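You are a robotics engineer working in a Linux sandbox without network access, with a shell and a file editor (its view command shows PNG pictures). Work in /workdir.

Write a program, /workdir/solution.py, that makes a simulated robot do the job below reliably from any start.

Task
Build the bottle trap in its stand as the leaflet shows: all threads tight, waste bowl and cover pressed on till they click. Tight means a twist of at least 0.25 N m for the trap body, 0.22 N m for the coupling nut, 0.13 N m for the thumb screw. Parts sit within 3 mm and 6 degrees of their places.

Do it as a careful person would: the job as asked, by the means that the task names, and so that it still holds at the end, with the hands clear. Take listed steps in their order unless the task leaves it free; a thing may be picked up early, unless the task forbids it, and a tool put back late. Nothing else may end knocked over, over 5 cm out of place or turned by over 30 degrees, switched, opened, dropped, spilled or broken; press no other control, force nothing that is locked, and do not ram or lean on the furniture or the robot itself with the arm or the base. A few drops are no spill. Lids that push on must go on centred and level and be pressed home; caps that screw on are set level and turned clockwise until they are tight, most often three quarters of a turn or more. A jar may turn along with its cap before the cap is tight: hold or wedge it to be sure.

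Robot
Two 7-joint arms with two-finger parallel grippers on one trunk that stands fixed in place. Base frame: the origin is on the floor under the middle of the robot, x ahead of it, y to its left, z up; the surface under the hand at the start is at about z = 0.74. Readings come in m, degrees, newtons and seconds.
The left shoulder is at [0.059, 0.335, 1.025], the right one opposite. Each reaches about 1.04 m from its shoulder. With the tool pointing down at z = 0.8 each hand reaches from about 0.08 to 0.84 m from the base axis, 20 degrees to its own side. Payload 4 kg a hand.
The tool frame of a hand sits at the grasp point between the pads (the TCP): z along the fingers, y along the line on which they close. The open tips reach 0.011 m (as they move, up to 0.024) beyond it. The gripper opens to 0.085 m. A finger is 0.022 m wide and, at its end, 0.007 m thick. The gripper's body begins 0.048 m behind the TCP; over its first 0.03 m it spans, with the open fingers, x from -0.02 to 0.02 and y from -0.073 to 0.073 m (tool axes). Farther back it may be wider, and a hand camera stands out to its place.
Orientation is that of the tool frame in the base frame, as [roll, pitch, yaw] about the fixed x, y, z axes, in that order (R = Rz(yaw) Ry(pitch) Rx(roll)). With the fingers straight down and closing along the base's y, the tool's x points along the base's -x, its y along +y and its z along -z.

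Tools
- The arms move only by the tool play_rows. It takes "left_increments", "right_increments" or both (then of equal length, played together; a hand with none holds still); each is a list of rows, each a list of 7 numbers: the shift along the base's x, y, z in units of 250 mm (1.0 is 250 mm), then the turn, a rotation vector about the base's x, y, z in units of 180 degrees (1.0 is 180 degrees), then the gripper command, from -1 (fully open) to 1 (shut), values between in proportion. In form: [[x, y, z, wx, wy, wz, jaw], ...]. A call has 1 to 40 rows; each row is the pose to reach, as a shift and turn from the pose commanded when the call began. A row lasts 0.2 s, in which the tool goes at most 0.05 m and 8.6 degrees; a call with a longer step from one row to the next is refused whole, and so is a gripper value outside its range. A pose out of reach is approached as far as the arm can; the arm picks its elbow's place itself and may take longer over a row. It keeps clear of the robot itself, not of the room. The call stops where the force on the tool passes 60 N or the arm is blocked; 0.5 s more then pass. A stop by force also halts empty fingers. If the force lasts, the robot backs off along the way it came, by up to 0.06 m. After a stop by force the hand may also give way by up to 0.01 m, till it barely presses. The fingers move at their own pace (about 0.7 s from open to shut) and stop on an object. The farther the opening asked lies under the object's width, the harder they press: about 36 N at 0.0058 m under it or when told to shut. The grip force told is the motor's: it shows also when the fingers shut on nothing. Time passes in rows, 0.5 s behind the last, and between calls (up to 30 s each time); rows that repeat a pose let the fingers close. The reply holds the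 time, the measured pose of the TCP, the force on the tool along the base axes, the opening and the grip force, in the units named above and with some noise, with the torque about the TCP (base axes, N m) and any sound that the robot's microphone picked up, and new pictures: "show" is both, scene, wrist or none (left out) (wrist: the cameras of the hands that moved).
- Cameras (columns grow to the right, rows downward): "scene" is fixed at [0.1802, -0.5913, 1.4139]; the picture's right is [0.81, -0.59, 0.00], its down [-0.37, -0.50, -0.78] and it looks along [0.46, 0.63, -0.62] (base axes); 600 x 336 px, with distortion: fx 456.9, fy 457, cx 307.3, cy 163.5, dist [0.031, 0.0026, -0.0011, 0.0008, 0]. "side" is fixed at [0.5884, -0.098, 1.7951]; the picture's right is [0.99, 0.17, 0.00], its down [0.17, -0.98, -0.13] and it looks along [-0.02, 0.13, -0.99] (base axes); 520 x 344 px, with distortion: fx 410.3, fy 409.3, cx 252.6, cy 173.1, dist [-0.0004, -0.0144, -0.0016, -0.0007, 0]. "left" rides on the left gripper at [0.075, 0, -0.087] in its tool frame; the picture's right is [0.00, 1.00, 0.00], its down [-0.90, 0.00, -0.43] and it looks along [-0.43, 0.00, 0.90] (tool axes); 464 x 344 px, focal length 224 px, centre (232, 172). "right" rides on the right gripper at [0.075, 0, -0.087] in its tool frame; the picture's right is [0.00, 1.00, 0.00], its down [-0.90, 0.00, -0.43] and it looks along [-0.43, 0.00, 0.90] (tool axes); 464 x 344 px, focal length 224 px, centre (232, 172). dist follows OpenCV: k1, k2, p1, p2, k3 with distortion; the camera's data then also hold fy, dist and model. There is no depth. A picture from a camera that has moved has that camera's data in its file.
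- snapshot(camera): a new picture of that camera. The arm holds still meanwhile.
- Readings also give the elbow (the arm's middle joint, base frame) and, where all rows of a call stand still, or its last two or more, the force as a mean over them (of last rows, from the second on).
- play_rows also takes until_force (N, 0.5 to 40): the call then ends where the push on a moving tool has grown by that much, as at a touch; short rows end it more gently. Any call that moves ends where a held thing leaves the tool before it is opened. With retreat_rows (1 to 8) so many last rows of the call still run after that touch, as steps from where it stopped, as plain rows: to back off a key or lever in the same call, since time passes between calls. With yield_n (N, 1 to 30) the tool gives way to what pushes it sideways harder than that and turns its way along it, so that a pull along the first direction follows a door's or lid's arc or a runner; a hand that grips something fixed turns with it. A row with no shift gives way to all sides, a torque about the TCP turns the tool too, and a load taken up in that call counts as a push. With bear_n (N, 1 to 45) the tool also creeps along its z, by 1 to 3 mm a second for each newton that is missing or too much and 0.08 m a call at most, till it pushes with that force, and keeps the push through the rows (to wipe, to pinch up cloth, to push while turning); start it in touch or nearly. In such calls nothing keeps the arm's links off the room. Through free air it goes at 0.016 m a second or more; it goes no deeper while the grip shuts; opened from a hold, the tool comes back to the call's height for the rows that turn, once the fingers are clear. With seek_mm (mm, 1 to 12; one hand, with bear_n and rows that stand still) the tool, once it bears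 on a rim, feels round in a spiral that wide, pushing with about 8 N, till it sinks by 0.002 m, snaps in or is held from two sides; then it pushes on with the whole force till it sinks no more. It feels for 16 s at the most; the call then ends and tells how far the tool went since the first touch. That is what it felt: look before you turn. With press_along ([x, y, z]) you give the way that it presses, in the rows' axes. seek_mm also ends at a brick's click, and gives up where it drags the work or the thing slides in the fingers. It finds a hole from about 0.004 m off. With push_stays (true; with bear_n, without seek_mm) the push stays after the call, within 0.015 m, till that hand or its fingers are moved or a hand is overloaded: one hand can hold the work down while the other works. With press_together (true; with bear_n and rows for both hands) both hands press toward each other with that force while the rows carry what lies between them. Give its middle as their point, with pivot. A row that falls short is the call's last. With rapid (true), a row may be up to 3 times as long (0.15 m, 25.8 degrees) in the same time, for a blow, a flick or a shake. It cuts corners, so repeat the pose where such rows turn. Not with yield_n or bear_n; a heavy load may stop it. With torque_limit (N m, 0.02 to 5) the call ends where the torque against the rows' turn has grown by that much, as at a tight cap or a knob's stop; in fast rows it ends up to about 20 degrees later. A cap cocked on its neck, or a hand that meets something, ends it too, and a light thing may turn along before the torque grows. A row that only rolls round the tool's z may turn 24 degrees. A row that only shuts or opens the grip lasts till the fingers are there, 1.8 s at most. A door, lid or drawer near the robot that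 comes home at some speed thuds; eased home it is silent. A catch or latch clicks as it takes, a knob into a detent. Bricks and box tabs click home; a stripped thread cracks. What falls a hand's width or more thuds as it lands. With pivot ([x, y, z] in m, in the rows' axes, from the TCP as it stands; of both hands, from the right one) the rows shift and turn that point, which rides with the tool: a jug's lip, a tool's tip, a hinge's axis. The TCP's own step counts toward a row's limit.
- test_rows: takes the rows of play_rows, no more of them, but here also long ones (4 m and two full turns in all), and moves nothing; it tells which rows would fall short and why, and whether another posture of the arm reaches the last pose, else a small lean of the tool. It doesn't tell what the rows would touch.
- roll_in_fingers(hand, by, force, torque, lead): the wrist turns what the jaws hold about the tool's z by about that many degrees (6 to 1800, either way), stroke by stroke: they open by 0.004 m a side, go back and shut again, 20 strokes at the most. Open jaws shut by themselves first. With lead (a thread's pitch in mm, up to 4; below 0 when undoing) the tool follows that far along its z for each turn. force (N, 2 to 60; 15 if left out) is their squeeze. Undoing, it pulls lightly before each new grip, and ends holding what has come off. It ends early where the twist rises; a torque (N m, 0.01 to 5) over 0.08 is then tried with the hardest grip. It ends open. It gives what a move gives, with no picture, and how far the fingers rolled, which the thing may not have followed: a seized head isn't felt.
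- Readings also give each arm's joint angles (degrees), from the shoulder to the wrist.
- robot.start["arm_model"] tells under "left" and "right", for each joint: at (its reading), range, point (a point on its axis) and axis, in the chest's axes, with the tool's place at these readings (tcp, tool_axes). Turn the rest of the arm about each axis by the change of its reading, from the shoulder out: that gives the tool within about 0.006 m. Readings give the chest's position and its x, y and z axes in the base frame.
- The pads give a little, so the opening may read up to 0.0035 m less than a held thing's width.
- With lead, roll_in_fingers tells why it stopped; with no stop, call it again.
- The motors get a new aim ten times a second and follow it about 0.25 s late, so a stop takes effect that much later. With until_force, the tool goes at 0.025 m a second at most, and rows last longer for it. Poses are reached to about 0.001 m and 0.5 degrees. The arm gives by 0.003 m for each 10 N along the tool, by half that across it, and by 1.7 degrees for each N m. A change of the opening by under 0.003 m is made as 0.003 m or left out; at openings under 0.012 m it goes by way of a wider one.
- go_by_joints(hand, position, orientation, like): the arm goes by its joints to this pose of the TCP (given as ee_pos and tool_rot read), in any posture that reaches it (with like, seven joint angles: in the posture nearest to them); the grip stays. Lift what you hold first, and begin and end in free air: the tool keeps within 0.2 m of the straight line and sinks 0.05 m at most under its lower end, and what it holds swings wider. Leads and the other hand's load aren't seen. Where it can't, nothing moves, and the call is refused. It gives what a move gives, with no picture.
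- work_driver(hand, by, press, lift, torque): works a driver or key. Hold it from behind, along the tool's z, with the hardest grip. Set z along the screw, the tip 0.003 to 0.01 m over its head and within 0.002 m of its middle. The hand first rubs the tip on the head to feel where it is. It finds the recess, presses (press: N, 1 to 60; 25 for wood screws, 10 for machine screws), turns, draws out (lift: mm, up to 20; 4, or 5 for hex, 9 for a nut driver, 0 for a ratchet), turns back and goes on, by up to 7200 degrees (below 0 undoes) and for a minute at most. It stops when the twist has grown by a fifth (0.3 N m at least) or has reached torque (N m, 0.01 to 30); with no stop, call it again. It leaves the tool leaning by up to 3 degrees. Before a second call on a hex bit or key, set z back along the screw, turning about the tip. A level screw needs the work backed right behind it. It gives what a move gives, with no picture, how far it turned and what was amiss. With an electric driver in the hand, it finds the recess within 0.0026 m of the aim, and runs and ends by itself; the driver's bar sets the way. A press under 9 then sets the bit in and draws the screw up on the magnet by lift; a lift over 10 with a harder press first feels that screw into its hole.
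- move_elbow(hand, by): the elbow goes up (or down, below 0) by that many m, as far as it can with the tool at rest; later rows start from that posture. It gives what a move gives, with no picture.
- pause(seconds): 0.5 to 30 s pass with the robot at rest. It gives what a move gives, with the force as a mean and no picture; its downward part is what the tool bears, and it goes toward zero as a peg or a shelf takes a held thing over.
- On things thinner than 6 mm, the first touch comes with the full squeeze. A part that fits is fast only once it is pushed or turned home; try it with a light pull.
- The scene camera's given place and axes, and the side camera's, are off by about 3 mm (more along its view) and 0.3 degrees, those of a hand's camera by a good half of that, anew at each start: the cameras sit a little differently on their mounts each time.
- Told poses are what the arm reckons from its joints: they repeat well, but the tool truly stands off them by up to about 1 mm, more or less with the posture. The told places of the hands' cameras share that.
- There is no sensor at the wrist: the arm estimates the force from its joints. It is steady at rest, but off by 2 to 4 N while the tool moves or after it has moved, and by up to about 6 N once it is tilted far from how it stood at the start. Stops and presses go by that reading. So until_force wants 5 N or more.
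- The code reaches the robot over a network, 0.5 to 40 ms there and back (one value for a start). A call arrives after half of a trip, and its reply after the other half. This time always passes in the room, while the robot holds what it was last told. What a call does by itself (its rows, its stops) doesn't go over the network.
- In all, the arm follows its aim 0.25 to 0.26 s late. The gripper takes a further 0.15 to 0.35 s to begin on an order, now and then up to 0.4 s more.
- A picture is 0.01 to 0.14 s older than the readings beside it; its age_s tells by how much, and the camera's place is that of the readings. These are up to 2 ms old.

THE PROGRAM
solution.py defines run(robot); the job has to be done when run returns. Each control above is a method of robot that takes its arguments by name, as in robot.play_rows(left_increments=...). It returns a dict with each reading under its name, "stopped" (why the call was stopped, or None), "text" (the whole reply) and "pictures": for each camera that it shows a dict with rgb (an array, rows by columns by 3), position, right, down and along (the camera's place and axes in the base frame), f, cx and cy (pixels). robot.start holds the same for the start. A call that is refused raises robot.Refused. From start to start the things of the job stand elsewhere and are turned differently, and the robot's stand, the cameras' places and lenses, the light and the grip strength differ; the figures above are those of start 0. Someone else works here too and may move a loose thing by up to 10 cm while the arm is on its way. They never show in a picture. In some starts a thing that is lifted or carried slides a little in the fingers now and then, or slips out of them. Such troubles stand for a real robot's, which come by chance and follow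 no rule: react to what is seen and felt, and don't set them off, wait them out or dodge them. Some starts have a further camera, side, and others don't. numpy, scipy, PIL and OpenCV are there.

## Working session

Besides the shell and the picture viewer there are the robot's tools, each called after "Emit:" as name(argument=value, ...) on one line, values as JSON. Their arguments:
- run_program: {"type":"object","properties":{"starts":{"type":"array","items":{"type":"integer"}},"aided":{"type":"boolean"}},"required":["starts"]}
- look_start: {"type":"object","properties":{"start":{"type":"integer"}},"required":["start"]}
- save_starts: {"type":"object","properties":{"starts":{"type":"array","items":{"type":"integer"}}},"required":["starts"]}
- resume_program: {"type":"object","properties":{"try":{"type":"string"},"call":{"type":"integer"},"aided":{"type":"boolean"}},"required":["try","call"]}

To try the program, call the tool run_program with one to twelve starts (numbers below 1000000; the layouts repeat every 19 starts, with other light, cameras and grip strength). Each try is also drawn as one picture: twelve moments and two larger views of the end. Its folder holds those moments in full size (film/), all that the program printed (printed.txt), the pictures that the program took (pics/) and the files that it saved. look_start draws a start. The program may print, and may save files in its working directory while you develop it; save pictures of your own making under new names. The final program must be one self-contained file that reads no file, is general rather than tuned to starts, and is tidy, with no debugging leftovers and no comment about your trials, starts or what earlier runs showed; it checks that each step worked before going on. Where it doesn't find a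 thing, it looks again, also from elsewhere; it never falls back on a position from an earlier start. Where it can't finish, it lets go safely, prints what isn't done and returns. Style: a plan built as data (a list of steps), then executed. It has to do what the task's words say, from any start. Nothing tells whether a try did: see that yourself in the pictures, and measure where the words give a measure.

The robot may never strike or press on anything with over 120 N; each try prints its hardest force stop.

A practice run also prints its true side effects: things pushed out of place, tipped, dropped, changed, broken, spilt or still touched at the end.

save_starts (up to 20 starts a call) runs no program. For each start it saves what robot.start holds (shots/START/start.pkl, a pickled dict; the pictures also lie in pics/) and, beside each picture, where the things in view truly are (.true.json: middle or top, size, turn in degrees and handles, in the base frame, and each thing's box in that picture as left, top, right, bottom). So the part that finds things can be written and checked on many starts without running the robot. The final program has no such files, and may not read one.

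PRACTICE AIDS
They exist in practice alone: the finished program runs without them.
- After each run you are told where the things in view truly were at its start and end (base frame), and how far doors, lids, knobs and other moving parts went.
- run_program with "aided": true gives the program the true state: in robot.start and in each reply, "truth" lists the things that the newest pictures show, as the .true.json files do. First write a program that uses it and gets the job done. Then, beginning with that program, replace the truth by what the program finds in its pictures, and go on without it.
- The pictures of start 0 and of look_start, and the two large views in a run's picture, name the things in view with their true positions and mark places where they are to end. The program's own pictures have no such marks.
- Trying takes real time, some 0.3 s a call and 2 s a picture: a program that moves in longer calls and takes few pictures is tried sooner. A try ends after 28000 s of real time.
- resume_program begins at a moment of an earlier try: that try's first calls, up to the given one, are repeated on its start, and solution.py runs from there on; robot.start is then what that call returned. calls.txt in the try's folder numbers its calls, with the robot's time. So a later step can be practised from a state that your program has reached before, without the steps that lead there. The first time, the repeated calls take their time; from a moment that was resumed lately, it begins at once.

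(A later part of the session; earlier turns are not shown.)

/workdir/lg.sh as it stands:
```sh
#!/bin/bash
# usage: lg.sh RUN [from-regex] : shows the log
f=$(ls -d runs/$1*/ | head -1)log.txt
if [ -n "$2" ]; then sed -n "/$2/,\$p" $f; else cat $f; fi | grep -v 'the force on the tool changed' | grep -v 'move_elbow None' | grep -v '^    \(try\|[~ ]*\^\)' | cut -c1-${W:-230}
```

Emit:
run_program(starts=[0,1,2,3], aided=true)

```text
start 0: the program ran to its end; ended at 1262 s after 996 calls; force stops 0; side effects: none; picture: runs/044_start0/film.png
truly, at the start (base frame, m): trap cup middle [0.511, 0.181, 0.785], turned -90.0 degrees; hair sieve middle [0.601, 0.181, 0.78], turned -90.0 degrees; cup seal middle [0.691, 0.181, 0.765], turned -90.0 degrees; dip pipe middle [0.513, 0.086, 0.819], turned -21.0 degrees; pipe washer middle [0.511, 0.271, 0.766], turned -90.0 degrees; slip ring middle [0.511, 0.356, 0.765], turned -90.0 degrees; waste gasket middle [0.601, -0.079, 0.765], turned -90.0 degrees; fibre washer middle [0.691, -0.079, 0.765], turned -90.0 degrees; waste strainer middle [0.553, -0.219, 0.765], turned 159.0 degrees; trap body middle [0.691, 0.291, 0.794], turned 90.0 degrees; coupling nut middle [0.576, 0.321, 0.77], turned 169.0 degrees; waste bowl middle [0.511, -0.079, 0.78], turned -90.0 degrees; thumb screw middle [0.705, -0.267, 0.765], turned -179.0 degrees; waste cover middle [0.638, -0.216, 0.765], turned 0.0 degrees; trap stand middle [0.636, 0.051, 0.773], turned -90.0 degrees; trap parts board middle [0.596, 0.051, 0.759], turned -90.0 degrees
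truly, at the end (base frame, m): trap cup middle [0.638, 0.051, 0.805], turned -92.0 degrees; hair sieve middle [0.638, 0.051, 0.819], turned -109.0 degrees; cup seal middle [0.638, 0.051, 0.818], turned -99.0 degrees; dip pipe middle [0.638, 0.051, 0.888], turned -22.0 degrees; pipe washer middle [0.638, 0.051, 0.903], turned -89.0 degrees; slip ring middle [0.638, 0.051, 0.909], turned -64.0 degrees; waste gasket middle [0.637, 0.051, 0.976], turned -103.0 degrees; fibre washer middle [0.639, 0.05, 0.981], turned -136.0 degrees; waste strainer middle [0.637, 0.051, 0.976], turned -171.0 degrees; trap body middle [0.635, 0.031, 0.859], turned -97.0 degrees; coupling nut middle [0.638, 0.051, 0.901], turned 142.0 degrees; waste bowl middle [0.638, 0.051, 0.958], turned -69.0 degrees; thumb screw middle [0.705, -0.27, 0.765], turned -87.0 degrees; waste cover middle [0.638, -0.216, 0.765], turned -1.0 degrees; brown mailer left front ear middle [0.469, -0.511, 0.741], turned to -0.0 degrees (shut 90.0, open 0.0); brown mailer left inner wall middle [0.558, -0.433, 0.741], turned to 0.0 degrees (shut 90.0, open 0.0)
truly, parts that move: brown mailer left front ear turns from 90 (shut) to 0 (open) degrees: -0 at the start, -0 to -0 on the way, -0 at the end; brown mailer left inner wall turns from 90 (shut) to 0 (open) degrees: 0 at the start, 0 to 0 on the way, 0 at the end
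Stopped: no hand can get at the thumb screw. Not done: place the thumb screw, screw the thumb screw, place the waste cover, press the waste cover

start 1: the program ran to its end; ended at 245 s after 157 calls; force stops 0; side effects: none; picture: runs/044_start1/film.png
truly, at the start (base frame, m): trap cup middle [0.459, -0.011, 0.785], turned -23.0 degrees; hair sieve middle [0.491, 0.117, 0.78], turned 179.0 degrees; cup seal middle [0.641, 0.131, 0.765], turned -90.0 degrees; dip pipe middle [0.547, 0.255, 0.819], turned 146.0 degrees; pipe washer middle [0.461, 0.221, 0.766], turned -90.0 degrees; slip ring middle [0.461, 0.306, 0.765], turned -90.0 degrees; waste gasket middle [0.551, -0.129, 0.765], turned -90.0 degrees; fibre washer middle [0.641, -0.129, 0.765], turned -90.0 degrees; waste strainer middle [0.487, -0.256, 0.765], turned -54.0 degrees; trap body middle [0.641, 0.241, 0.794], turned 90.0 degrees; coupling nut middle [0.641, 0.339, 0.77], turned 60.0 degrees; waste bowl middle [0.461, -0.129, 0.78], turned -90.0 degrees; thumb screw middle [0.662, -0.206, 0.765], turned 86.0 degrees; waste cover middle [0.632, -0.294, 0.765], turned -53.0 degrees; trap stand middle [0.586, 0.001, 0.773], turned -90.0 degrees; trap parts board middle [0.546, 0.001, 0.759], turned -90.0 degrees
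truly, at the end (base frame, m): trap cup middle [0.587, 0.001, 0.805], turned -30.0 degrees; hair sieve middle [0.587, 0.001, 0.819], turned -178.0 degrees; cup seal middle [0.641, 0.131, 0.765], turned -90.0 degrees; dip pipe middle [0.547, 0.255, 0.819], turned 146.0 degrees; pipe washer middle [0.461, 0.221, 0.766], turned -90.0 degrees; slip ring middle [0.461, 0.306, 0.765], turned -90.0 degrees; waste gasket middle [0.551, -0.129, 0.765], turned -90.0 degrees; fibre washer middle [0.641, -0.129, 0.765], turned -90.0 degrees; waste strainer middle [0.487, -0.256, 0.765], turned -54.0 degrees; trap body middle [0.641, 0.241, 0.794], turned 90.0 degrees; coupling nut middle [0.641, 0.339, 0.77], turned 60.0 degrees; waste bowl middle [0.461, -0.129, 0.78], turned -90.0 degrees; thumb screw middle [0.66, -0.206, 0.765], turned 169.0 degrees; waste cover middle [0.632, -0.294, 0.765], turned -53.0 degrees; brown mailer left front ear middle [0.42, -0.561, 0.741], turned to -0.0 degrees (shut 90.0, open 0.0); brown mailer left inner wall middle [0.509, -0.483, 0.741], turned to 0.0 degrees (shut 90.0, open 0.0)
truly, parts that move: brown mailer left inner wall turns from 90 (shut) to 0 (open) degrees: 0 at the start, 0 to 0 on the way, 0 at the end; brown mailer left front ear turns from 90 (shut) to 0 (open) degrees: -0 at the start, -0 to -0 on the way, -0 at the end
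Stopped: no hand can get at the cup seal. Not done: place the cup seal, place the trap body, screw the trap body, place the dip pipe, place the pipe washer, place the slip ring, place the coupling nut, screw the coupling nut, place the waste bowl, press the waste bowl, place the waste gasket, place the fibre washer, place the waste strainer, place the thumb screw, screw the thumb screw, place the waste cover, press the waste cover

start 2: the program ran to its end; ended at 511 s after 364 calls; force stops 0; side effects: none; picture: runs/044_start2/film.png
truly, at the start (base frame, m): trap cup middle [0.461, 0.181, 0.785], turned -90.0 degrees; hair sieve middle [0.551, 0.181, 0.78], turned -90.0 degrees; cup seal middle [0.641, 0.181, 0.765], turned -90.0 degrees; dip pipe middle [0.623, 0.267, 0.819], turned -53.0 degrees; pipe washer middle [0.461, 0.271, 0.766], turned -90.0 degrees; slip ring middle [0.461, 0.356, 0.765], turned -90.0 degrees; waste gasket middle [0.551, -0.079, 0.765], turned -90.0 degrees; fibre washer middle [0.641, -0.079, 0.765], turned -90.0 degrees; waste strainer middle [0.456, -0.228, 0.765], turned 28.0 degrees; trap body middle [0.637, 0.352, 0.781], turned -2.0 degrees; coupling nut middle [0.543, 0.391, 0.77], turned -122.0 degrees; waste bowl middle [0.461, -0.079, 0.78], turned -90.0 degrees; thumb screw middle [0.477, 0.039, 0.765], turned 21.0 degrees; waste cover middle [0.667, -0.196, 0.765], turned 148.0 degrees; trap stand middle [0.586, 0.051, 0.773], turned -90.0 degrees; trap parts board middle [0.546, 0.051, 0.759], turned -90.0 degrees
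truly, at the end (base frame, m): trap cup middle [0.587, 0.051, 0.805], turned -90.0 degrees; hair sieve middle [0.587, 0.051, 0.819], turned -106.0 degrees; cup seal middle [0.587, 0.051, 0.818], turned -78.0 degrees; dip pipe middle [0.623, 0.267, 0.819], turned -53.0 degrees; pipe washer middle [0.461, 0.271, 0.766], turned -90.0 degrees; slip ring middle [0.461, 0.356, 0.765], turned -90.0 degrees; waste gasket middle [0.551, -0.079, 0.765], turned -90.0 degrees; fibre washer middle [0.641, -0.079, 0.765], turned -90.0 degrees; waste strainer middle [0.456, -0.228, 0.765], turned 28.0 degrees; trap body middle [0.637, 0.352, 0.781], turned -2.0 degrees; coupling nut middle [0.543, 0.391, 0.77], turned -122.0 degrees; waste bowl middle [0.461, -0.079, 0.78], turned -90.0 degrees; thumb screw middle [0.476, 0.041, 0.765], turned 107.0 degrees; waste cover middle [0.667, -0.196, 0.765], turned 148.0 degrees; brown mailer left front ear middle [0.42, -0.511, 0.741], turned to -0.0 degrees (shut 90.0, open 0.0); brown mailer left inner wall middle [0.509, -0.433, 0.741], turned to 0.0 degrees (shut 90.0, open 0.0)
truly, parts that move: brown mailer left front ear turns from 90 (shut) to 0 (open) degrees: -0 at the start, -0 to -0 on the way, -0 at the end; brown mailer left inner wall turns from 90 (shut) to 0 (open) degrees: 0 at the start, 0 to 0 on the way, 0 at the end; brown mailer left wall top turns from 90 (shut) to 0 (open) degrees: 0 at the start, 0 to 0 on the way, 0 at the end
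Stopped: no hand can get at the trap body. Not done: place the trap body, screw the trap body, place the dip pipe, place the pipe washer, place the slip ring, place the coupling nut, screw the coupling nut, place the waste bowl, press the waste bowl, place the waste gasket, place the fibre washer, place the waste strainer, place the thumb screw, screw the thumb screw, place the waste cover, press the waste cover

start 3: the program ran to its end; ended at 548 s after 387 calls; force stops 0; side effects: none; picture: runs/044_start3/film.png
truly, at the start (base frame, m): trap cup middle [0.511, 0.081, 0.785], turned -90.0 degrees; hair sieve middle [0.586, 0.11, 0.78], turned -15.0 degrees; cup seal middle [0.691, 0.081, 0.765], turned -90.0 degrees; dip pipe middle [0.601, 0.171, 0.819], turned -90.0 degrees; pipe washer middle [0.511, 0.171, 0.766], turned -90.0 degrees; slip ring middle [0.511, 0.256, 0.765], turned -90.0 degrees; waste gasket middle [0.601, -0.179, 0.765], turned -90.0 degrees; fibre washer middle [0.691, -0.179, 0.765], turned -90.0 degrees; waste strainer middle [0.526, -0.265, 0.765], turned -136.0 degrees; trap body middle [0.679, 0.189, 0.781], turned -93.0 degrees; coupling nut middle [0.686, 0.299, 0.77], turned -109.0 degrees; waste bowl middle [0.685, -0.343, 0.78], turned 93.0 degrees; thumb screw middle [0.53, -0.153, 0.765], turned -88.0 degrees; waste cover middle [0.537, -0.365, 0.765], turned -23.0 degrees; trap stand middle [0.636, -0.049, 0.773], turned -90.0 degrees; trap parts board middle [0.596, -0.049, 0.759], turned -90.0 degrees
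truly, at the end (base frame, m): trap cup middle [0.64, -0.048, 0.805], turned -60.0 degrees; hair sieve middle [0.64, -0.049, 0.819], turned -33.0 degrees; cup seal middle [0.641, -0.048, 0.818], turned -76.0 degrees; dip pipe middle [0.601, 0.171, 0.819], turned -90.0 degrees; pipe washer middle [0.511, 0.171, 0.766], turned -90.0 degrees; slip ring middle [0.511, 0.256, 0.765], turned -90.0 degrees; waste gasket middle [0.601, -0.179, 0.765], turned -90.0 degrees; fibre washer middle [0.691, -0.179, 0.765], turned -90.0 degrees; waste strainer middle [0.526, -0.265, 0.765], turned -136.0 degrees; trap body middle [0.679, 0.189, 0.781], turned -93.0 degrees; coupling nut middle [0.686, 0.299, 0.77], turned -109.0 degrees; waste bowl middle [0.685, -0.343, 0.78], turned 93.0 degrees; thumb screw middle [0.532, -0.155, 0.765], turned -51.0 degrees; waste cover middle [0.537, -0.365, 0.765], turned -23.0 degrees; brown mailer left front ear middle [0.47, -0.611, 0.741], turned to -0.0 degrees (shut 90.0, open 0.0); brown mailer left inner wall middle [0.559, -0.533, 0.741], turned to 0.0 degrees (shut 90.0, open 0.0)
truly, parts that move: brown mailer left inner wall turns from 90 (shut) to 0 (open) degrees: 0 at the start, 0 to 0 on the way, 0 at the end; brown mailer left front ear turns from 90 (shut) to 0 (open) degrees: -0 at the start, -0 to -0 on the way, -0 at the end
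Stopped: no hand can get at the trap body. Not done: place the trap body, screw the trap body, place the dip pipe, place the pipe washer, place the slip ring, place the coupling nut, screw the coupling nut, place the waste bowl, press the waste bowl, place the waste gasket, place the fibre washer, place the waste strainer, place the thumb screw, screw the thumb screw, place the waste cover, press the waste cover
```

```bash
cd /workdir; ls runs | tail -5; for d in runs/044*; do echo $d; grep -h '####\|Traceback\|Error' $d/log.txt | cut -c1-170; done
```

```text
043_start7
044_start0
044_start1
044_start2
044_start3
runs/044_start0
 180  247.6  recover #### Trouble('the cup seal does not sit right')
 239  330.4  recover #### Trouble('the left hand did not arrive (stopped in row 4 (left hand): the held thing left the tool; the commanded pose is now the measured one)')
 513  668.7  recover #### Trouble('the pipe washer does not sit right')
 547  720.5  recover #### Trouble('the pipe washer does not sit right')
 979 1240.0  recover #### NoGrip('no hand can get at the thumb screw')
 982 1246.5  recover #### NoGrip('no hand can get at the thumb screw')
 984 1248.6  recover #### NoGrip('no hand can get at the thumb screw')
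 986 1250.8  recover #### NoGrip('no hand can get at the thumb screw')
 988 1253.0  recover #### NoGrip('no hand can get at the thumb screw')
 990 1255.1  recover #### NoGrip('no hand can get at the thumb screw')
 992 1257.2  recover #### NoGrip('no hand can get at the thumb screw')
runs/044_start1
 140  223.0  recover #### NoGrip('no hand can get at the cup seal')
 143  229.0  recover #### NoGrip('no hand can get at the cup seal')
 145  231.2  recover #### NoGrip('no hand can get at the cup seal')
 147  233.5  recover #### NoGrip('no hand can get at the cup seal')
 149  235.8  recover #### NoGrip('no hand can get at the cup seal')
 151  238.0  recover #### NoGrip('no hand can get at the cup seal')
 153  240.2  recover #### NoGrip('no hand can get at the cup seal')
runs/044_start2
 197  273.3  recover #### Trouble('the cup seal does not sit right')
 236  331.1  recover #### Trouble('the cup seal does not sit right')
 268  379.9  recover #### Trouble('the cup seal does not sit right')
 310  437.0  recover #### Trouble('the cup seal does not sit right')
 347  487.6  recover #### NoGrip('no hand can get at the trap body')
 350  494.4  recover #### NoGrip('no hand can get at the trap body')
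 352  496.7  recover #### NoGrip('no hand can get at the trap body')
 354  499.0  recover #### NoGrip('no hand can get at the trap body')
 356  501.3  recover #### NoGrip('no hand can get at the trap body')
 358  503.6  recover #### NoGrip('no hand can get at the trap body')
 360  506.0  recover #### NoGrip('no hand can get at the trap body')
runs/044_start3
  67  149.6  recover #### Trouble('moved: trap cup')
 123  213.5  recover #### TowerMoved('the stand is not where it was')
 333  472.8  recover #### Trouble('the cup seal does not sit right')
 370  525.1  recover #### NoGrip('no hand can get at the trap body')
 373  531.7  recover #### NoGrip('no hand can get at the trap body')
 375  534.1  recover #### NoGrip('no hand can get at the trap body')
 377  536.4  recover #### NoGrip('no hand can get at the trap body')
 379  538.8  recover #### NoGrip('no hand can get at the trap body')
 381  541.2  recover #### NoGrip('no hand can get at the trap body')
 383  543.6  recover #### NoGrip('no hand can get at the trap body')
```

```bash
cd /workdir; ls; ls runs | tr '\n' ' ' | cut -c1-1500; ./lg.sh 044_start0 '==== trap cup' | grep -v 'confirm:' | cut -c1-190 | head -130
```

```text
cs.py
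cut.sh
dev.py
devlib.py
df1.py
df2.py
dimfit.py
e1.py
e10.py
e2.py
e3.py
e4.py
e5.py
e6.py
e7.py
e8.py
e9.py
edit.py
geo.py
gv.py
lg.sh
lib.py
log.py
mk.sh
mk2.sh
mk3.sh
mont.py
pics
runs
s1.py
shots
show.py
solution.py
src
src_bak1
start0
t1.py
t2.py
t3.py
t4.py
t5.py
t6.py
t7.py
tab.py
v
vis0.py
x1.py
x2.py
x3.py
002_start0 003_start1 004_start1 005_start0 005_start1 005_start17 005_start2 005_start5 005_start8 006_start7 007_start7 008_start7 009_start7 010_start7 011_start7 012_start7 013_start7 014_start7 015_start7 016_start7 017_start7 018_start7 019_start7 020_start7 021_start7 022_start7 023_start7 024_start7 025_start7 026_start7 027_start19 027_start20 027_start21 027_start22 027_start23 027_start24 027_start25 027_start26 027_start27 027_start28 028_start7 029_start7 030_start7 031_start7 032_start7 033_start7 034_start7 035_start7 036_start7 037_start7 038_start7 039_start7 040_start7 041_start7 042_start7 043_start7 044_start0 044_start1 044_start2 044_start3 
  47  113.0  place ==== trap cup
  47  113.0    choose: left pitch 0 posture [ 0.49 43.92  9.88] -> [ 0.66 69.63  2.24]
  69  133.5    grip: l [512.3 180.6 821.2] F[ 0.8  0.2 -0.2] T[-0.05  0.03  0.11] w 51.6 g 36
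  73  138.4    check_held: in hand [-0.5 -0.  64.9] axis [  0.49   0.11 -57.3 ] | [588.9  77.  802.7] yaw 59.9 tilt 0.2 TRUE [588.  78.] yaw -89.0 tilt 0 z [0.802, 0.86]
  73  138.4    find_tower: stand 0.83 [637.1  50.1 756. ] yaw -0.1 tilt 0.0 | stand [637.1  50.1 756. ] yaw -0.1 tilt 0.0 TRUE [636.  51.] yaw -90.0 tilt 0 z [0.756, 0.79]
  83  149.1    feel: True l [637.2  50.  841.4] F[1.8 0.1 0.8] T[-0.06  0.38  0.13] w 51.6 g 36 goal [637.2  50.3 836.9] foot 776.5
  83  149.1    let_go  part [637.3  50.1 776.5] yaw 59.9 tilt 0.2
  87  152.4    inspect: True 0.65 [636.6  50.5 776.6] yaw 60.0 tilt 0.3 vs [637.1  50.1 776. ] TRUE [636.  51.] yaw -89.0 tilt 0 z [0.776, 0.834]
  87  152.4  place ==== hair sieve
  87  152.4    choose: left pitch 0 posture [ 0.57 54.49 -3.18] -> [ 0.66 71.84  1.47]
 103  166.6    grip: l [602.2 180.4 819.4] F[0.6 0.3 1.1] T[-0.1   0.21  0.09] w 44.0 g 36
 107  171.1    check_held: in hand [ 0.3  0.4 62.9] axis [ -0.02  -0.3  -57.3 ] | [588.3  75.1 845.9] yaw -15.3 tilt 0.4 TRUE [587.  76.] yaw -105.0 tilt 0 z [0.845, 0.895]
 107  171.1    find_tower: stand 0.79 [637.3  50.1 756. ] yaw -0.1 tilt 0.0 | trap cup [636.9  50.1 776. ] yaw 59.9 tilt 0.0 TRUE [636.  51.] yaw -89.0 tilt 0 z [0.776, 0.834]
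 117  184.0    feel: True l [636.9  50.2 858.1] F[ 0.3 -0.3  1.7] T[0.18 0.01 0.18] w 44.0 g 36 goal [636.7  50.2 853.9] foot 795.2
 117  184.0    let_go  part [636.9  50.  795.2] yaw -15.2 tilt 0.2
 121  187.1    inspect: True 0.64 [637.6  50.4 795.4] yaw -15.2 tilt 0.6 vs [636.9  50.1 795. ] TRUE [636.  51.] yaw -105.0 tilt 0 z [0.795, 0.844]
 121  187.1  place ==== cup seal
 121  187.1    choose: left pitch 0 posture [ 0.63 60.94 51.01] -> [ 0.64 66.86 37.64]
 143  205.7    grip: l [667.1 170.1 788.3] F[ 1.1 -0.1 -0.4] T[ 0.04  0.23 -0.05] w 5.2 g 33
 147  210.8    check_held: in hand [  0.4 -27.8  26.1] axis [ -0.33  -1.51 -57.28] | [616.2  99.5 855.7] yaw -0.2 tilt 1.4 TRUE [615. 100.] yaw -90.0 tilt 1 z [0.857, 0.863]
 147  210.8    find_tower: stand 0.78 [637.2  50.2 756. ] yaw -0.1 tilt 0.0 | trap cup [637.2  50.  776. ] yaw 59.9 tilt 0.0 TRUE [636.  51.] yaw -89.0 tilt 0 z [0.776, 0.834]
 151  215.2    check_held: in hand [  0.3 -27.9  26.2] axis [  3.29  -2.   -57.17] | [638.1  49.7 852.7] yaw 0.1 tilt 3.6 TRUE [637.  49.] yaw -90.0 tilt 2 z [0.853, 0.861]
 165  226.3    let_go  part [637.8  50.1 844.7] yaw -0.1 tilt 0.1
 180  247.6    examine: False 0.24/0.51 [637.9  48.6 829.7] yaw -0.1 tilt 20.8 TRUE [636.  49.] yaw -96.0 tilt 21 z [0.814, 0.846]
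 180  247.6  recover #### Trouble('the cup seal does not sit right')
 183  254.8  place ==== cup seal
 183  254.8    level_ring 
 201  282.8      feel: True r [637.7  50.8 838.4] F[-0.2  0.5  3.9] T[0.14 0.08 0.08] w 58.8 g 16 goal [637.2  50.  830.4] 
 214  301.1    examine: True 0.50/0.51 [637.2  50.  816.4] yaw -0.1 tilt 0.0 TRUE [637.  50.] yaw -97.0 tilt 0 z [0.816, 0.821]
 214  301.1  place ==== trap body
 214  301.1    choose: left pitch 0 posture [  0.65  69.18 -66.58] -> [ 0.67 79.96 81.29]
 237  327.8    grip: l [692.7 270.4 844.1] F[0.2 0.  0.1] T[-0.09  0.04  0.11] w 41.6 g 36
 239  330.4    ! play_rows stopped in row 4 (left hand): the held thing left the tool; the commanded pose is now the measured one
 239  330.4  recover #### Trouble('the left hand did not arrive (stopped in row 4 (left hand): the held thing left the tool; the commanded pose is now the measured one)')
 243  336.3  place ==== trap body
 243  336.3    search ['trap body']
 257  355.2    search: [('trap body', '[681.1 247.1 756.1] yaw 107.4 tilt 0.1', 'TRUE [679. 248.] yaw 103.0 tilt 0 z [0.756, 0.832]')]
 257  355.2    choose: left pitch 0 posture [   0.64   67.1  -111.28] -> [ 0.67 79.96 55.97]
 272  380.0    grip: l [680.9 246.9 843.9] F[ 2.  -0.9  0.8] T[0.15 0.29 0.11] w 42.0 g 36
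 279  394.6    check_held: in hand [ 0.8 -0.7 87.8] axis [  0.29  -0.14 -57.3 ] | [630.6 103.2 856. ] yaw -77.8 tilt 0.3 TRUE [629. 103.] yaw -82.0 tilt 0 z [0.856, 0.933]
 279  394.6    find_tower: stand 0.76 [637.1  50.1 756. ] yaw -0.1 tilt 0.0 | trap cup [637.   46.1 776. ] yaw 59.9 tilt 0.0 TRUE [636.  50.] yaw -90.0 tilt 0 z [0.776, 0.834]
 289  405.1    feel: True l [637.   46.1 919.3] F[ 0.4  0.3 -1.3] T[0.   0.01 0.03] w 42.0 g 35 goal [635.9  47.2 910.7] foot 831.5
 294  408.8    check_held: in hand [ 0.5 -0.7 87.7] axis [  0.48  -0.18 -57.3 ] | [629.6 100.6 855.5] yaw -78.2 tilt 0.2 TRUE [629. 102.] yaw -83.0 tilt 3 z [0.852, 0.934]
 294  408.8    find_tower: stand 0.76 [636.9  50.4 756. ] yaw -0.1 tilt 0.0 | trap cup [637.5  46.7 776. ] yaw 59.9 tilt 0.0 TRUE [636.  51.] yaw -90.0 tilt 0 z [0.776, 0.834]
 299  415.8    feel: False l [636.6  47.6 915.1] F[-0.8  0.7  4.8] T[ 0.05 -0.06  0.15] w 42.0 g 36 goal [636.3  47.7 910.7] foot 827.4
 299  415.8    let_go  part [638.   46.2 827.4] yaw -78.3 tilt 0.2
 304  419.6    inspect: False 0.48 [637.6  49.8 826.8] yaw -78.5 tilt 1.8 vs [637.5  46.7 827. ] TRUE [637.  52.] yaw -83.0 tilt 0 z [0.827, 0.903]
 317  436.5    examine: True 0.57/0.79 [637.5  46.7 827. ] yaw -78.3 tilt 0.0 TRUE [637.  52.] yaw -83.0 tilt 0 z [0.827, 0.903]
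 317  436.5  screw ==== trap body
 320  440.8    find_tower: stand 0.71 [637.   50.5 756. ] yaw -0.1 tilt 0.0 | trap body [637.7  50.7 827. ] yaw -78.3 tilt 0.0 TRUE [637.  52.] yaw -83.0 tilt 0 z [0.827, 0.903]
 340  462.4    stroke: twist 0.00 left 810 l [637.8  50.9 913.4] F[0.5 0.2 0.5] T[0.09 0.11 0.15] w 52.4 g 0 yaw -161.2
 353  481.4    stroke: twist 0.00 left 541 l [637.5  51.  912.3] F[ 1.3 -0.4  0.2] T[-0.01  0.08  0.02] w 52.4 g 0 yaw -160.7
 365  499.6    stroke: twist 0.00 left 270 l [637.1  51.4 910.6] F[0.9 0.  0.5] T[0.03 0.18 0.08] w 52.4 g 0 yaw -161.5
 380  523.8    stroke: twist 0.00 left 1 l [637.9  50.9 907.9] F[0.4 1.4 0.6] T[-0.19  0.09  0.09] w 52.4 g 0 yaw -160.4
 388  537.7      ! play_rows stopped in row 7 (left hand): the torque grew by the amount asked; the commanded pose is now the measured one
 393  542.7    stroke: twist 0.47 left 0 l [637.5  49.4 906.3] F[0.6 0.4 0. ] T[-0.04  0.09  0.14] w 52.4 g 0 yaw 93.3
 405  553.5      ! play_rows stopped in row 3 (left hand): the torque grew by the amount asked; the commanded pose is now the measured one
 417  566.4    stroke: twist 0.88 left 0 l [636.8  46.7 906.7] F[ 2.   0.4 -0.3] T[-0.05  0.27 -0.13] w 52.4 g 0 yaw 93.1
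 418  567.3  place ==== dip pipe
 418  567.3    choose: left pitch 0 posture [ 0.54 56.89  4.33] -> [ 0.68 84.92  4.61]
 439  589.0    grip: l [514.5  84.9 878.3] F[0.6 1.2 2.1] T[-0.02  0.18  0.11] w 31.6 g 36
 443  593.1    check_held: in hand [ -0.7   0.  130.9] axis [  0.24  -0.01 -57.3 ] | [589.8  79.1 899.3] yaw -0.5 tilt 0.3 TRUE [589.  80.] yaw -20.0 tilt 1 z [0.898, 1.025]
 443  593.1    find_tower: stand 0.78 [637.5  50.2 756. ] yaw -0.4 tilt 0.0 | trap body [637.7  50.  821. ] yaw -108.5 tilt 0.0 TRUE [637.  51.] yaw -96.0 tilt 0 z [0.821, 0.897]
 454  609.6    feel: False l [638.5  49.7 957.2] F[-0.7  0.8  5.9] T[-0.17  0.13  0.02] w 31.2 g 36 goal [637.8  50.  952.3] foot 826.3
 454  609.6    let_go  part [638.4  49.2 826.3] yaw 0.1 tilt 0.3
 459  613.4    inspect: True 0.53 [638.8  49.  825.1] yaw 0.1 tilt 0.8 vs [637.7  50.  825.4] TRUE [637.  51.] yaw -19.0 tilt 0 z [0.825, 0.952]
 459  613.4  place ==== pipe washer
 459  613.4    choose: left pitch 0 posture [  0.46  36.44 -28.41] -> [  0.67  79.63 -47.24]
 476  629.0    grip: l [506.4 284.8 791.1] F[0.1 0.9 0. ] T[-0.16  0.1   0.18] w 7.6 g 36
 480  634.3    check_held: in hand [-0.2 17.6 27.6] axis [  0.5   0.1 -57.3] | [586.8  28.1 964.1] yaw -0.1 tilt 0.4 TRUE [587.  29.] yaw -87.0 tilt 1 z [0.964, 0.972]
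 480  634.3    find_tower: stand 0.81 [637.7  50.2 756. ] yaw -0.3 tilt 0.0 | dip pipe [638.6  50.1 825.4] yaw 0.1 tilt 0.0 TRUE [637.  51.] yaw -19.0 tilt 0 z [0.825, 0.952]
 484  637.8    check_held: in hand [-0.1 18.3 27. ] axis [  0.83  -1.58 -57.27] | [638.9  49.7 960.6] yaw -0.1 tilt 1.9 TRUE [638.  51.] yaw -87.0 tilt 2 z [0.96, 0.969]
 498  648.7    let_go  part [638.3  50.3 949.2] yaw -0.1 tilt 0.2
 513  668.7    examine: False 0.64/0.70 [639.1  51.  933.6] yaw -0.5 tilt 12.1 TRUE [637.  51.] yaw -86.0 tilt 11 z [0.927, 0.944]
 513  668.7  recover #### Trouble('the pipe washer does not sit right')
 516  675.6  place ==== pipe washer
 516  675.6    level_ring 
 533  702.5      feel: True l [638.9  50.  923.1] F[0.4 0.3 1.1] T[-0.01  0.07  0.18] w 40.4 g 23 goal [638.6  50.1 917.5] 
 547  720.5    examine: False 0.60/0.70 [638.8  49.5 902.6] yaw 0.4 tilt 10.9 TRUE [638.  50.] yaw -87.0 tilt 0 z [0.9, 0.907]
 547  720.5  recover #### Trouble('the pipe washer does not sit right')
 550  726.8  place ==== pipe washer
 550  726.8    level_ring 
 567  748.9      feel: True l [637.4  50.8 924.6] F[ 1.3 -0.9  1.2] T[0.08 0.17 0.06] w 40.8 g 22 goal [636.8  51.  917.4] 
 581  768.1    examine: True 0.59/0.70 [638.6  50.1 900. ] yaw -0.1 tilt 0.0 TRUE [638.  51.] yaw -86.0 tilt 0 z [0.9, 0.907]
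 581  768.1  place ==== slip ring
 581  768.1    choose: left pitch 0 posture [ 0.46 36.15 57.57] -> [ 0.68 82.36 -1.18]
 603  790.1    grip: l [512.6 355.2 785.8] F[ 1.5 -0.7  1.1] T[ 0.11  0.23 -0.02] w 40.4 g 35
 607  795.8    check_held: in hand [-0.2  0.2 22.4] axis [  0.21  -0.02 -57.3 ] | [588.4  72.7 963.2] yaw 30.1 tilt 0.2 TRUE [588.  73.] yaw -60.0 tilt 0 z [0.963, 0.968]
 607  795.8    find_tower: stand 0.80 [637.6  50.2 756. ] yaw -0.4 tilt 0.0 | dip pipe [638.5  49.7 825.5] yaw 0.1 tilt 0.0 TRUE [637.  51.] yaw -19.0 tilt 0 z [0.825, 0.952]
 615  807.2    feel: False l [639.   50.1 929.8] F[0.1 1.3 6.1] T[-0.12  0.23  0.05] w 40.4 g 35 goal [638.8  49.9 925.4] foot 907.4
 615  807.2    let_go  part [638.8  49.9 907.4] yaw 29.7 tilt 0.1
 631  827.9    examine: True 0.58/0.67 [638.5  49.7 907. ] yaw 29.7 tilt 0.0 TRUE [638.  51.] yaw -60.0 tilt 0 z [0.907, 0.912]
 631  827.9  place ==== coupling nut
 631  827.9    choose: left pitch 0 posture [ 0.52 44.67 12.74] -> [ 0.68 81.99  0.48]
 649  849.5    grip: l [578.2 319.8 790.6] F[ 1.3 -0.6 -0.1] T[-0.03  0.14  0.15] w 50.8 g 35
 653  855.0    check_held: in hand [-0.7  0.1 34.3] axis [  0.09  -0.01 -57.3 ] | [588.9  74.  963.9] yaw -15.1 tilt 0.4 TRUE [588.  75.] yaw 157.0 tilt 0 z [0.963, 0.993]
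 653  855.0    find_tower: stand 0.81 [637.9  50.5 756. ] yaw -0.4 tilt 0.0 | dip pipe [639.   49.7 825.4] yaw 0.1 tilt 0.0 TRUE [637.  51.] yaw -18.0 tilt 0 z [0.825, 0.952]
 663  869.5    feel: True l [639.7  49.  927.6] F[ 1.2 -1.4  1.1] T[0.16 0.22 0.13] w 50.8 g 36 goal [639.6  49.5 923.3] foot 893.3
 663  869.5    let_go  part [639.2  49.4 893.3] yaw -15.1 tilt 0.3
 667  872.6    inspect: True 0.54 [639.2  49.6 893.8] yaw -14.9 tilt 2.3 vs [639.   49.7 893. ] TRUE [637.  51.] yaw 158.0 tilt 0 z [0.893, 0.922]
 667  872.6  screw ==== coupling nut
 673  881.2    find_tower: stand 0.73 [637.8  50.4 756. ] yaw -0.3 tilt 0.0 | coupling nut [638.3  50.2 893. ] yaw -15.1 tilt 0.0 TRUE [637.  51.] yaw 158.0 tilt 0 z [0.893, 0.922]
 694  904.3    stroke: twist 0.00 left 809 l [639.2  51.1 926. ] F[1.2 0.6 0.2] T[-0.15  0.15  0.17] w 60.8 g 0 yaw -161.9
 707  923.5    stroke: twist 0.00 left 539 l [638.9  51.1 924.1] F[ 0.4 -0.8 -0.2] T[ 0.09 -0.03 -0.01] w 60.8 g 0 yaw -161.4
 720  942.5    stroke: twist 0.00 left 270 l [638.6  51.1 922.8] F[ 1.2 -0.3  0.1] T[-0.02  0.17  0.03] w 60.8 g 0 yaw -160.4
 735  967.2    stroke: twist 0.00 left 0 l [638.5  50.4 918.6] F[ 1.  -0.2 -0.3] T[ 0.07  0.21 -0.02] w 61.2 g 0 yaw -160.9
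 747  982.5      ! play_rows stopped in row 4 (left hand): the torque grew by the amount asked; the commanded pose is now the measured one
 760  996.6    stroke: twist 0.33 left 0 l [638.5  48.8 919.2] F[ 0.7  1.1 -0.6] T[-0.19  0.28  0.04] w 61.2 g 0 yaw 87.8
 770 1005.7      ! play_rows stopped in row 2 (left hand): the torque grew by the amount asked; the commanded pose is now the measured one
 776 1011.9    stroke: twist 0.51 left 0 l [638.6  49.1 920.3] F[ 0.4 -0.5 -0.3] T[0.17 0.04 0.02] w 61.2 g 0 yaw 104.7
 777 1012.8  place ==== waste bowl
 777 1012.8    choose: left pitch 0 posture [ 0.62 61.6   3.67] -> [ 0.7  94.38  4.14]
 797 1037.5    grip: l [512.9 -79.9 819.5] F[ 1.2 -0.3 -0.1] T[ 0.01  0.19 -0.01] w 48.4 g 36
 801 1042.6    check_held: in hand [-0.7 -0.1 63. ] axis [ -0.08   0.21 -57.3 ] | [590.3  77.9 963.8] yaw 14.9 tilt 0.2 TRUE [590.  78.] yaw -74.0 tilt 0 z [0.963, 1.012]
 801 1042.6    find_tower: stand 0.80 [638.4  50.1 756. ] yaw -0.6 tilt 0.0 | dip pipe [639.   49.8 825.4] yaw 0.1 tilt 0.0 TRUE [638.  51.] yaw -22.0 tilt 0 z [0.825, 0.952]
 807 1050.2    feel: True l [639.3  49.5 998.8] F[ 0.8 -1.2  2.2] T[ 0.2   0.02 -0.02] w 48.0 g 34 goal [639.8  49.6 994.2] foot 935.8
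 807 1050.2    let_go  part [638.6  49.7 935.8] yaw 14.9 tilt 0.1
 811 1053.7    inspect: True 0.52 [638.9  49.8 935.9] yaw 14.9 tilt 0.2 vs [639.   49.8 935.2] TRUE [638.  50.] yaw -70.0 tilt 0 z [0.935, 0.983]
 811 1053.7  press ==== waste bowl
 814 1055.6    find_tower: stand 0.72 [638.4  50.3 756. ] yaw -0.6 tilt 0.0 | waste bowl [638.4  50.1 935.2] yaw 14.9 tilt 0.0 TRUE [638.  50.] yaw -70.0 tilt 0 z [0.935, 0.983]
 835 1075.7    ! play_rows None heard: snap
 838 1078.5  place ==== waste gasket
 838 1078.5    choose: left pitch 0 posture [ 0.67 68.38 32.57] -> [ 0.69 89.84 59.47]
 857 1096.9    grip: l [577.5 -87.8 789.9] F[ 1.4 -0.2  0.5] T[ 0.08  0.13 -0.03] w 7.2 g 36
 861 1102.0    check_held: in hand [ -0.2 -27.   25.7] axis [ -0.24   1.69 -57.27] | [636.3 105.9 995.7] yaw -14.7 tilt 1.8 TRUE [635. 106.] yaw -105.0 tilt 0 z [0.995, 1.0]
 861 1102.0    find_tower: stand 0.74 [638.5  50.3 756. ] yaw -0.6 tilt 0.0 | waste bowl [639.1  50.1 934. ] yaw -0.1 tilt 0.0 TRUE [638.  51.] yaw -69.0 tilt 0 z [0.934, 0.982]
 865 1105.7    check_held: in hand [ -0.4 -27.6  26. ] axis [  0.07   0.98 -57.29] | [639.6  50.3 989.3] yaw -15.0 tilt 0.8 TRUE [638.  51.] yaw -105.0 tilt 1 z [0.989, 0.995]
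 879 1116.5    let_go  part [639.4  50.2 980.3] yaw -14.9 tilt 0.2
 893 1134.4    examine: True 0.47/0.70 [639.1  50.1 974.4] yaw -14.9 tilt 0.0 TRUE [637.  51.] yaw -103.0 tilt 0 z [0.974, 0.979]
 893 1134.4  place ==== fibre washer
```

```bash
cd /workdir; ./lg.sh 044_start0 '==== fibre' | grep -v 'confirm:' | cut -c1-190 | head -24; echo; ./lg.sh 044_start2 '==== cup seal' | grep -v 'confirm:' | cut -c1-190 | head -40; echo;  ./lg.sh 044_start3 '==== trap cup' | cut -c1-190 | head -50
```

```text
 893 1134.4  place ==== fibre washer
 893 1134.4    choose: right pitch 6 posture [  0.67  62.82 -56.63] -> [ 0.72 94.01  4.94]
 912 1162.5    grip: r [691.9 -80.2 783.3] F[-0.9  1.1  0.1] T[-0.05 -0.25  0.13] w 59.2 g 36
 916 1168.7    check_held: in hand [-2.6 -0.3 19.9] axis [  6.2   -0.03 -56.96] | [590.6  24.  994.1] yaw -45.2 tilt 0.0 TRUE [591.  25.] yaw -136.0 tilt 0 z [0.994, 0.998]
 916 1168.7    find_tower: stand 0.77 [637.7  50.  756. ] yaw -0.6 tilt 0.0 | waste bowl [638.  50. 934.] yaw -0.1 tilt 0.0 TRUE [638.  51.] yaw -69.0 tilt 0 z [0.934, 0.982]
 923 1175.3    feel: False r [638.8  49.7 999.3] F[-1.4 -0.1  6. ] T[ 0.05 -0.17  0.09] w 59.2 g 36 goal [638.5  49.9 995.2] foot 979.2
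 923 1175.3    let_go  part [638.4  49.8 979.2] yaw -45.2 tilt 0.3
 938 1195.7    examine: True 0.73/0.81 [638.   50.  979.2] yaw -45.2 tilt 0.0 TRUE [639.  50.] yaw -136.0 tilt 0 z [0.979, 0.983]
 938 1195.7  place ==== waste strainer
 938 1195.7    choose: right pitch 9 posture [ 0.46 28.2  18.2 ] -> [ 0.71 86.22  3.79]
 961 1221.7    grip: r [ 553.3 -220.1  788.9] F[-0.4  2.4  0. ] T[-0.25 -0.06  0.01] w 59.6 g 36
 965 1227.2    check_held: in hand [-5.8 -0.  32.1] axis [ 11.94  -0.16 -56.04] | [589.7  22.2 994.5] yaw 29.6 tilt 3.1 TRUE [590.  23.] yaw -172.0 tilt 0 z [0.994, 1.013]
 965 1227.2    find_tower: stand 0.72 [637.4  49.9 756. ] yaw -0.6 tilt 0.0 | waste bowl [637.9  50.1 934. ] yaw -0.1 tilt 0.0 TRUE [638.  51.] yaw -69.0 tilt 0 z [0.934, 0.982]
 975 1237.1    feel: False r [ 636.7   49.5 1004. ] F[ 0.2 -0.1 -0.3] T[ 0.16  0.12 -0.02] w 59.6 g 35 goal [ 637.1   49.5 1004.3] foot 971.4
 975 1237.1    let_go  part [637.5  50.  971.4] yaw 30.0 tilt 0.2
 979 1240.0    inspect: True 0.67 [637.5  50.1 967.2] yaw 30.0 tilt 1.1 vs [637.9  50.1 967.2] TRUE [637.  51.] yaw -171.0 tilt 0 z [0.967, 0.986]
 979 1240.0  place ==== thumb screw
 979 1240.0    stand_up thumb screw
 979 1240.0  recover #### NoGrip('no hand can get at the thumb screw')
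 982 1246.5  place ==== thumb screw
 982 1246.5    stand_up thumb screw
 982 1246.5  recover #### NoGrip('no hand can get at the thumb screw')
 984 1248.6  place ==== thumb screw
 984 1248.6    stand_up thumb screw

 141  217.6  place ==== cup seal
 141  217.6    choose: left pitch 0 posture [ 0.58 52.87 60.69] -> [ 0.6  60.41 31.54]
 163  235.9    grip: l [614.2 173.6 788. ] F[-0.9 -0.5  0. ] T[ 0.23 -0.04 -0.15] w 5.3 g 42
 167  240.5    check_held: in hand [ -3.  -27.6  29.8] axis [  3.56   2.73 -57.12] | [558.3 101.4 851.5] yaw 14.4 tilt 5.1 TRUE [559.  99.] yaw -75.0 tilt 0 z [0.856, 0.861]
 167  240.5    find_tower: stand 0.77 [584.8  49.1 756.1] yaw 0.1 tilt 0.0 | trap cup [585.9  49.2 776.2] yaw 86.5 tilt 0.0 TRUE [587.  51.] yaw -90.0 tilt 0 z [0.776, 0.834]
 171  244.0    check_held: in hand [ -3.2 -28.1  30. ] axis [  3.29   2.29 -57.16] | [586.1  49.  851.7] yaw 14.9 tilt 0.3 TRUE [586.  47.] yaw -75.0 tilt 4 z [0.854, 0.865]
 182  252.6    let_go  part [586.2  49.2 839.2] yaw 14.9 tilt 0.2
 197  273.3    examine: False 0.40/0.47 [584.4  47.9 829.8] yaw 13.5 tilt 19.5 TRUE [586.  50.] yaw -76.0 tilt 20 z [0.813, 0.847]
 197  273.3  recover #### Trouble('the cup seal does not sit right')
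 200  279.8  place ==== cup seal
 200  279.8    level_ring 
 221  309.4      feel: True r [586.8  48.9 836.7] F[-1.8  0.3  0.8] T[-0.24 -0.2   0.07] w 58.9 g 14 goal [585.9  49.2 830.5] 
 236  331.1    examine: False 0.44/0.47 [586.7  50.5 817.7] yaw 14.9 tilt 4.7 TRUE [587.  51.] yaw -79.0 tilt 0 z [0.816, 0.821]
 236  331.1  recover #### Trouble('the cup seal does not sit right')
 239  338.7  place ==== cup seal
 239  338.7    level_ring 
 253  359.4      feel: True l [586.3  49.5 835.6] F[-0.1 -1.7  2.1] T[0.5  0.07 0.05] w 58.9 g 13 goal [585.9  49.2 830.5] 
 268  379.9    examine: False 0.47/0.47 [585.4  49.  818.3] yaw 14.9 tilt 5.6 TRUE [587.  51.] yaw -78.0 tilt 0 z [0.816, 0.821]
 268  379.9  recover #### Trouble('the cup seal does not sit right')
 271  387.2  place ==== cup seal
 271  387.2    level_ring 
 287  408.9      feel: True l [585.5  49.  839.4] F[-0.8 -0.5 -0.3] T[ 0.18 -0.12  0.07] w 58.9 g 15 goal [585.9  49.2 830.5] 
 296  416.2      feel: True l [586.6  49.9 837.4] F[-0.5 -0.6  0.1] T[0.18 0.07 0.13] w 58.9 g 14 goal [586.9  49.2 830.5] 
 310  437.0    examine: False 0.49/0.47 [585.8  49.  818.3] yaw 14.9 tilt 5.3 TRUE [587.  51.] yaw -79.0 tilt 0 z [0.816, 0.821]
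 310  437.0  recover #### Trouble('the cup seal does not sit right')
 313  443.4  place ==== cup seal
 313  443.4    level_ring 
 333  467.7      feel: True l [585.7  48.8 836.4] F[-0.3 -0.9  0.4] T[ 0.21 -0.04 -0.02] w 59.3 g 18 goal [585.9  49.2 830.5] 
 347  487.6    examine: True 0.46/0.47 [585.9  49.2 816.5] yaw 14.9 tilt 0.0 TRUE [587.  51.] yaw -78.0 tilt 0 z [0.816, 0.821]
 347  487.6  place ==== trap body
 347  487.6    stand_up trap body
 347  487.6  recover #### NoGrip('no hand can get at the trap body')
 350  494.4  place ==== trap body
 350  494.4    stand_up trap body
 350  494.4  recover #### NoGrip('no hand can get at the trap body')
 352  496.7  place ==== trap body
 352  496.7    stand_up trap body
 352  496.7  recover #### NoGrip('no hand can get at the trap body')
 354  499.0  place ==== trap body
 354  499.0    stand_up trap body

  46  111.0  place ==== trap cup
  46  111.0    choose: right pitch 0 posture [ 0.62 61.51 -8.35] -> [ 0.66 69.47 -3.55]
  52  124.5      search ['trap cup']
  67  149.6      search: [('trap cup', '[499.   50.7 756.3] yaw 78.7 tilt 0.2', 'TRUE [499.  53.] yaw -90.0 tilt 0 z [0.756, 0.814]')]
  67  149.6  recover #### Trouble('moved: trap cup')
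  70  157.2  place ==== trap cup
  70  157.2    choose: right pitch 0 posture [ 0.59 57.61 26.38] -> [ 0.66 69.47 29.87]
  73  162.6    confirm: 0.71/0.76 [498.8  52.9 756.3] yaw 78.7 tilt 0.2 TRUE [499.  53.] yaw -90.0 tilt 0 z [0.756, 0.814]
  76  165.5    confirm: 0.64/0.76 [498.8  52.9 756.4] yaw 78.7 tilt 0.1 TRUE [499.  53.] yaw -90.0 tilt 0 z [0.756, 0.814]
  91  178.3    grip: r [498.4  52.6 821.1] F[-0.1  0.5  1.2] T[-0.05  0.03  0.18] w 51.7 g 36
  95  183.2    check_held: in hand [ 0.4  0.2 64.7] axis [  0.09  -0.19 -57.3 ] | [580.5 -46.7 801.7] yaw 60.1 tilt 0.3 TRUE [581. -46.] yaw -108.0 tilt 0 z [0.801, 0.86]
  95  183.2    find_tower: stand 0.80 [636.1 -49.  756. ] yaw -0.0 tilt 0.0 | stand [636.1 -49.  756. ] yaw -0.0 tilt 0.0 TRUE [636. -49.] yaw -90.0 tilt 0 z [0.756, 0.79]
 105  192.4    feel: True r [636.  -48.6 854.9] F[ 0.1 -0.7  2. ] T[-0.01  0.08  0.15] w 51.7 g 36 goal [635.6 -49.  836.7] foot 790.2
 118  209.7    feel: True r [635.3 -48.3 850.2] F[0.8 0.3 1.3] T[-0.07  0.13  0.33] w 50.8 g 36 goal [635.6 -48.9 836.7] foot 785.5
 123  213.5    check_held: in hand [ 3.1  0.2 62.4] axis [ -3.33  -0.15 -57.2 ] | [584.1 -47.  803.9] yaw 58.9 tilt 3.2 TRUE [583. -46.] yaw -105.0 tilt 4 z [0.799, 0.863]
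 123  213.5  recover #### TowerMoved('the stand is not where it was')
 125  216.2    put_away trap cup
 128  220.3      check_held: in hand [ 3.  -0.  62.4] axis [ -3.25  -0.09 -57.21] | [ 484.8 -317.5  902.8] yaw 48.8 tilt 0.3 TRUE [ 485. -317.] yaw -116.0 tilt 1 z [0.9, 0.96]
 130  224.9      feel: True r [ 486.  -317.8  820.6] F[0.5 0.  0.5] T[0.   0.09 0.14] w 50.8 g 35 goal [ 486.4 -318.3  814.6] foot 758.0
 130  224.9      let_go  part [ 485.2 -317.8  758. ] yaw 48.8 tilt 0.4
 148  250.8  place ==== trap cup
 148  250.8    choose: right pitch 0 posture [ 0.44 38.51 43.3 ] -> [ 0.66 69.98 25.72]
 154  264.4    confirm: 0.63/0.76 [ 484.8 -317.5  756.1] yaw 48.7 tilt 0.2 TRUE [ 486. -318.] yaw -115.0 tilt 0 z [0.756, 0.814]
 157  266.4    confirm: 0.58/0.76 [ 485.2 -317.3  756.2] yaw 48.7 tilt 0.1 TRUE [ 486. -318.] yaw -115.0 tilt 0 z [0.756, 0.814]
 173  279.9    grip: r [ 485.  -317.7  821.4] F[0.3 0.7 0.2] T[-0.23  0.04 -0.03] w 51.7 g 36
 177  285.6    check_held: in hand [ 0.7 -0.2 62.2] axis [  0.21   0.04 -57.3 ] | [584.7 -50.  805.3] yaw 90.0 tilt 0.3 TRUE [584. -50.] yaw -74.0 tilt 0 z [0.803, 0.861]
 177  285.6    find_tower: stand 0.81 [638.9 -48.9 756. ] yaw -30.0 tilt 0.0 | stand [638.9 -48.9 756. ] yaw -30.0 tilt 0.0 TRUE [639. -49.] yaw -120.0 tilt 0 z [0.756, 0.79]
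 187  294.3    feel: True r [638.8 -49.4 854.5] F[ 0.9 -0.5  0.4] T[-0.15  0.19  0.16] w 51.7 g 37 goal [638.  -49.1 834.3] foot 792.2
 214  338.8    check_held: in hand [-8.2  0.  62.9] axis [  8.47  -0.05 -56.67] | [574.7 -49.9 800.6] yaw 90.3 tilt 8.2 TRUE [580. -50.] yaw -77.0 tilt 8 z [0.795, 0.862]
 214  338.8    find_tower: stand 0.80 [638.5 -48.7 756. ] yaw -30.0 tilt 0.0 | stand [638.5 -48.7 756. ] yaw -30.0 tilt 0.0 TRUE [639. -49.] yaw -120.0 tilt 0 z [0.756, 0.79]
 221  345.6    feel: True r [637.4 -49.  853.9] F[0.4 0.6 0.2] T[-0.08  0.05  0.09] w 51.2 g 36 goal [637.3 -48.8 835.5] foot 790.4
 233  362.6    feel: True r [637.7 -48.8 840.4] F[ 0.5 -0.1  1.6] T[0.01 0.29 0.27] w 51.2 g 36 goal [637.4 -49.1 835.5] foot 776.9
 233  362.6    let_go  part [638.4 -48.7 776.9] yaw 107.9 tilt 0.4
 237  366.4    inspect: True 0.68 [639.  -48.5 776.1] yaw 107.6 tilt 0.4 vs [638.5 -48.7 776. ] TRUE [640. -48.] yaw -59.0 tilt 0 z [0.776, 0.834]
 237  366.4  place ==== hair sieve
 237  366.4    choose: right pitch 0 posture [ 0.7  76.65 -0.18] -> [ 0.66 72.13  3.59]
 240  369.9    confirm: 0.71/0.74 [585.5 110.  756.4] yaw 2.6 tilt 0.1 TRUE [586. 110.] yaw -15.0 tilt 0 z [0.756, 0.805]
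 243  372.1    confirm: 0.69/0.74 [585.9 109.9 756.5] yaw 2.6 tilt 0.1 TRUE [586. 110.] yaw -15.0 tilt 0 z [0.756, 0.805]
 259  385.1    grip: r [586.  109.8 819.2] F[0.8 0.  0.6] T[0.04 0.05 0.11] w 44.0 g 37
 263  390.0    check_held: in hand [-0.4 -0.2 62.6] axis [  0.01   0.3  -57.3 ] | [587.3 -70.1 846. ] yaw -15.2 tilt 0.2 TRUE [588. -70.] yaw -33.0 tilt 0 z [0.846, 0.895]
 263  390.0    find_tower: stand 0.79 [639.2 -48.3 756. ] yaw -29.8 tilt 0.0 | trap cup [639.5 -47.9 776. ] yaw 107.9 tilt 0.0 TRUE [640. -48.] yaw -59.0 tilt 0 z [0.776, 0.834]
 273  402.3    feel: True r [639.9 -47.5 857.9] F[1.2 0.  2.4] T[-0.08  0.21  0.31] w 44.0 g 36 goal [639.8 -47.6 853.7] foot 795.2
 273  402.3    let_go  part [639.6 -47.9 795.2] yaw -15.2 tilt 0.1
 277  405.4    inspect: True 0.70 [639.8 -48.2 795.6] yaw -15.2 tilt 0.8 vs [639.5 -47.9 795. ] TRUE [640. -48.] yaw -33.0 tilt 0 z [0.795, 0.844]
 277  405.4  place ==== cup seal
 277  405.4    choose: left pitch 0 posture [ 0.66 65.37 79.08] -> [ 0.69 76.   50.4 ]
 284  422.7    confirm: 0.43/0.51 [690.9  79.  762.9] yaw -1.3 tilt 0.1 TRUE [691.  81.] yaw -90.0 tilt 0 z [0.763, 0.768]
 287  425.0    confirm: 0.55/0.51 [691.   79.4 762.9] yaw -1.3 tilt 0.1 TRUE [691.  81.] yaw -90.0 tilt 0 z [0.763, 0.768]
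 299  436.3    grip: l [664.7  84.9 788.7] F[-1.   1.5 -0.8] T[-0.25 -0.21 -0.04] w 5.2 g 34
 303  440.9    check_held: in hand [  0.5 -27.1  25.8] axis [ -0.16  -0.05 -57.3 ] | [635.1   6.4 856.4] yaw 15.0 tilt 0.2 TRUE [635.   7.] yaw -75.0 tilt 1 z [0.857, 0.862]
```

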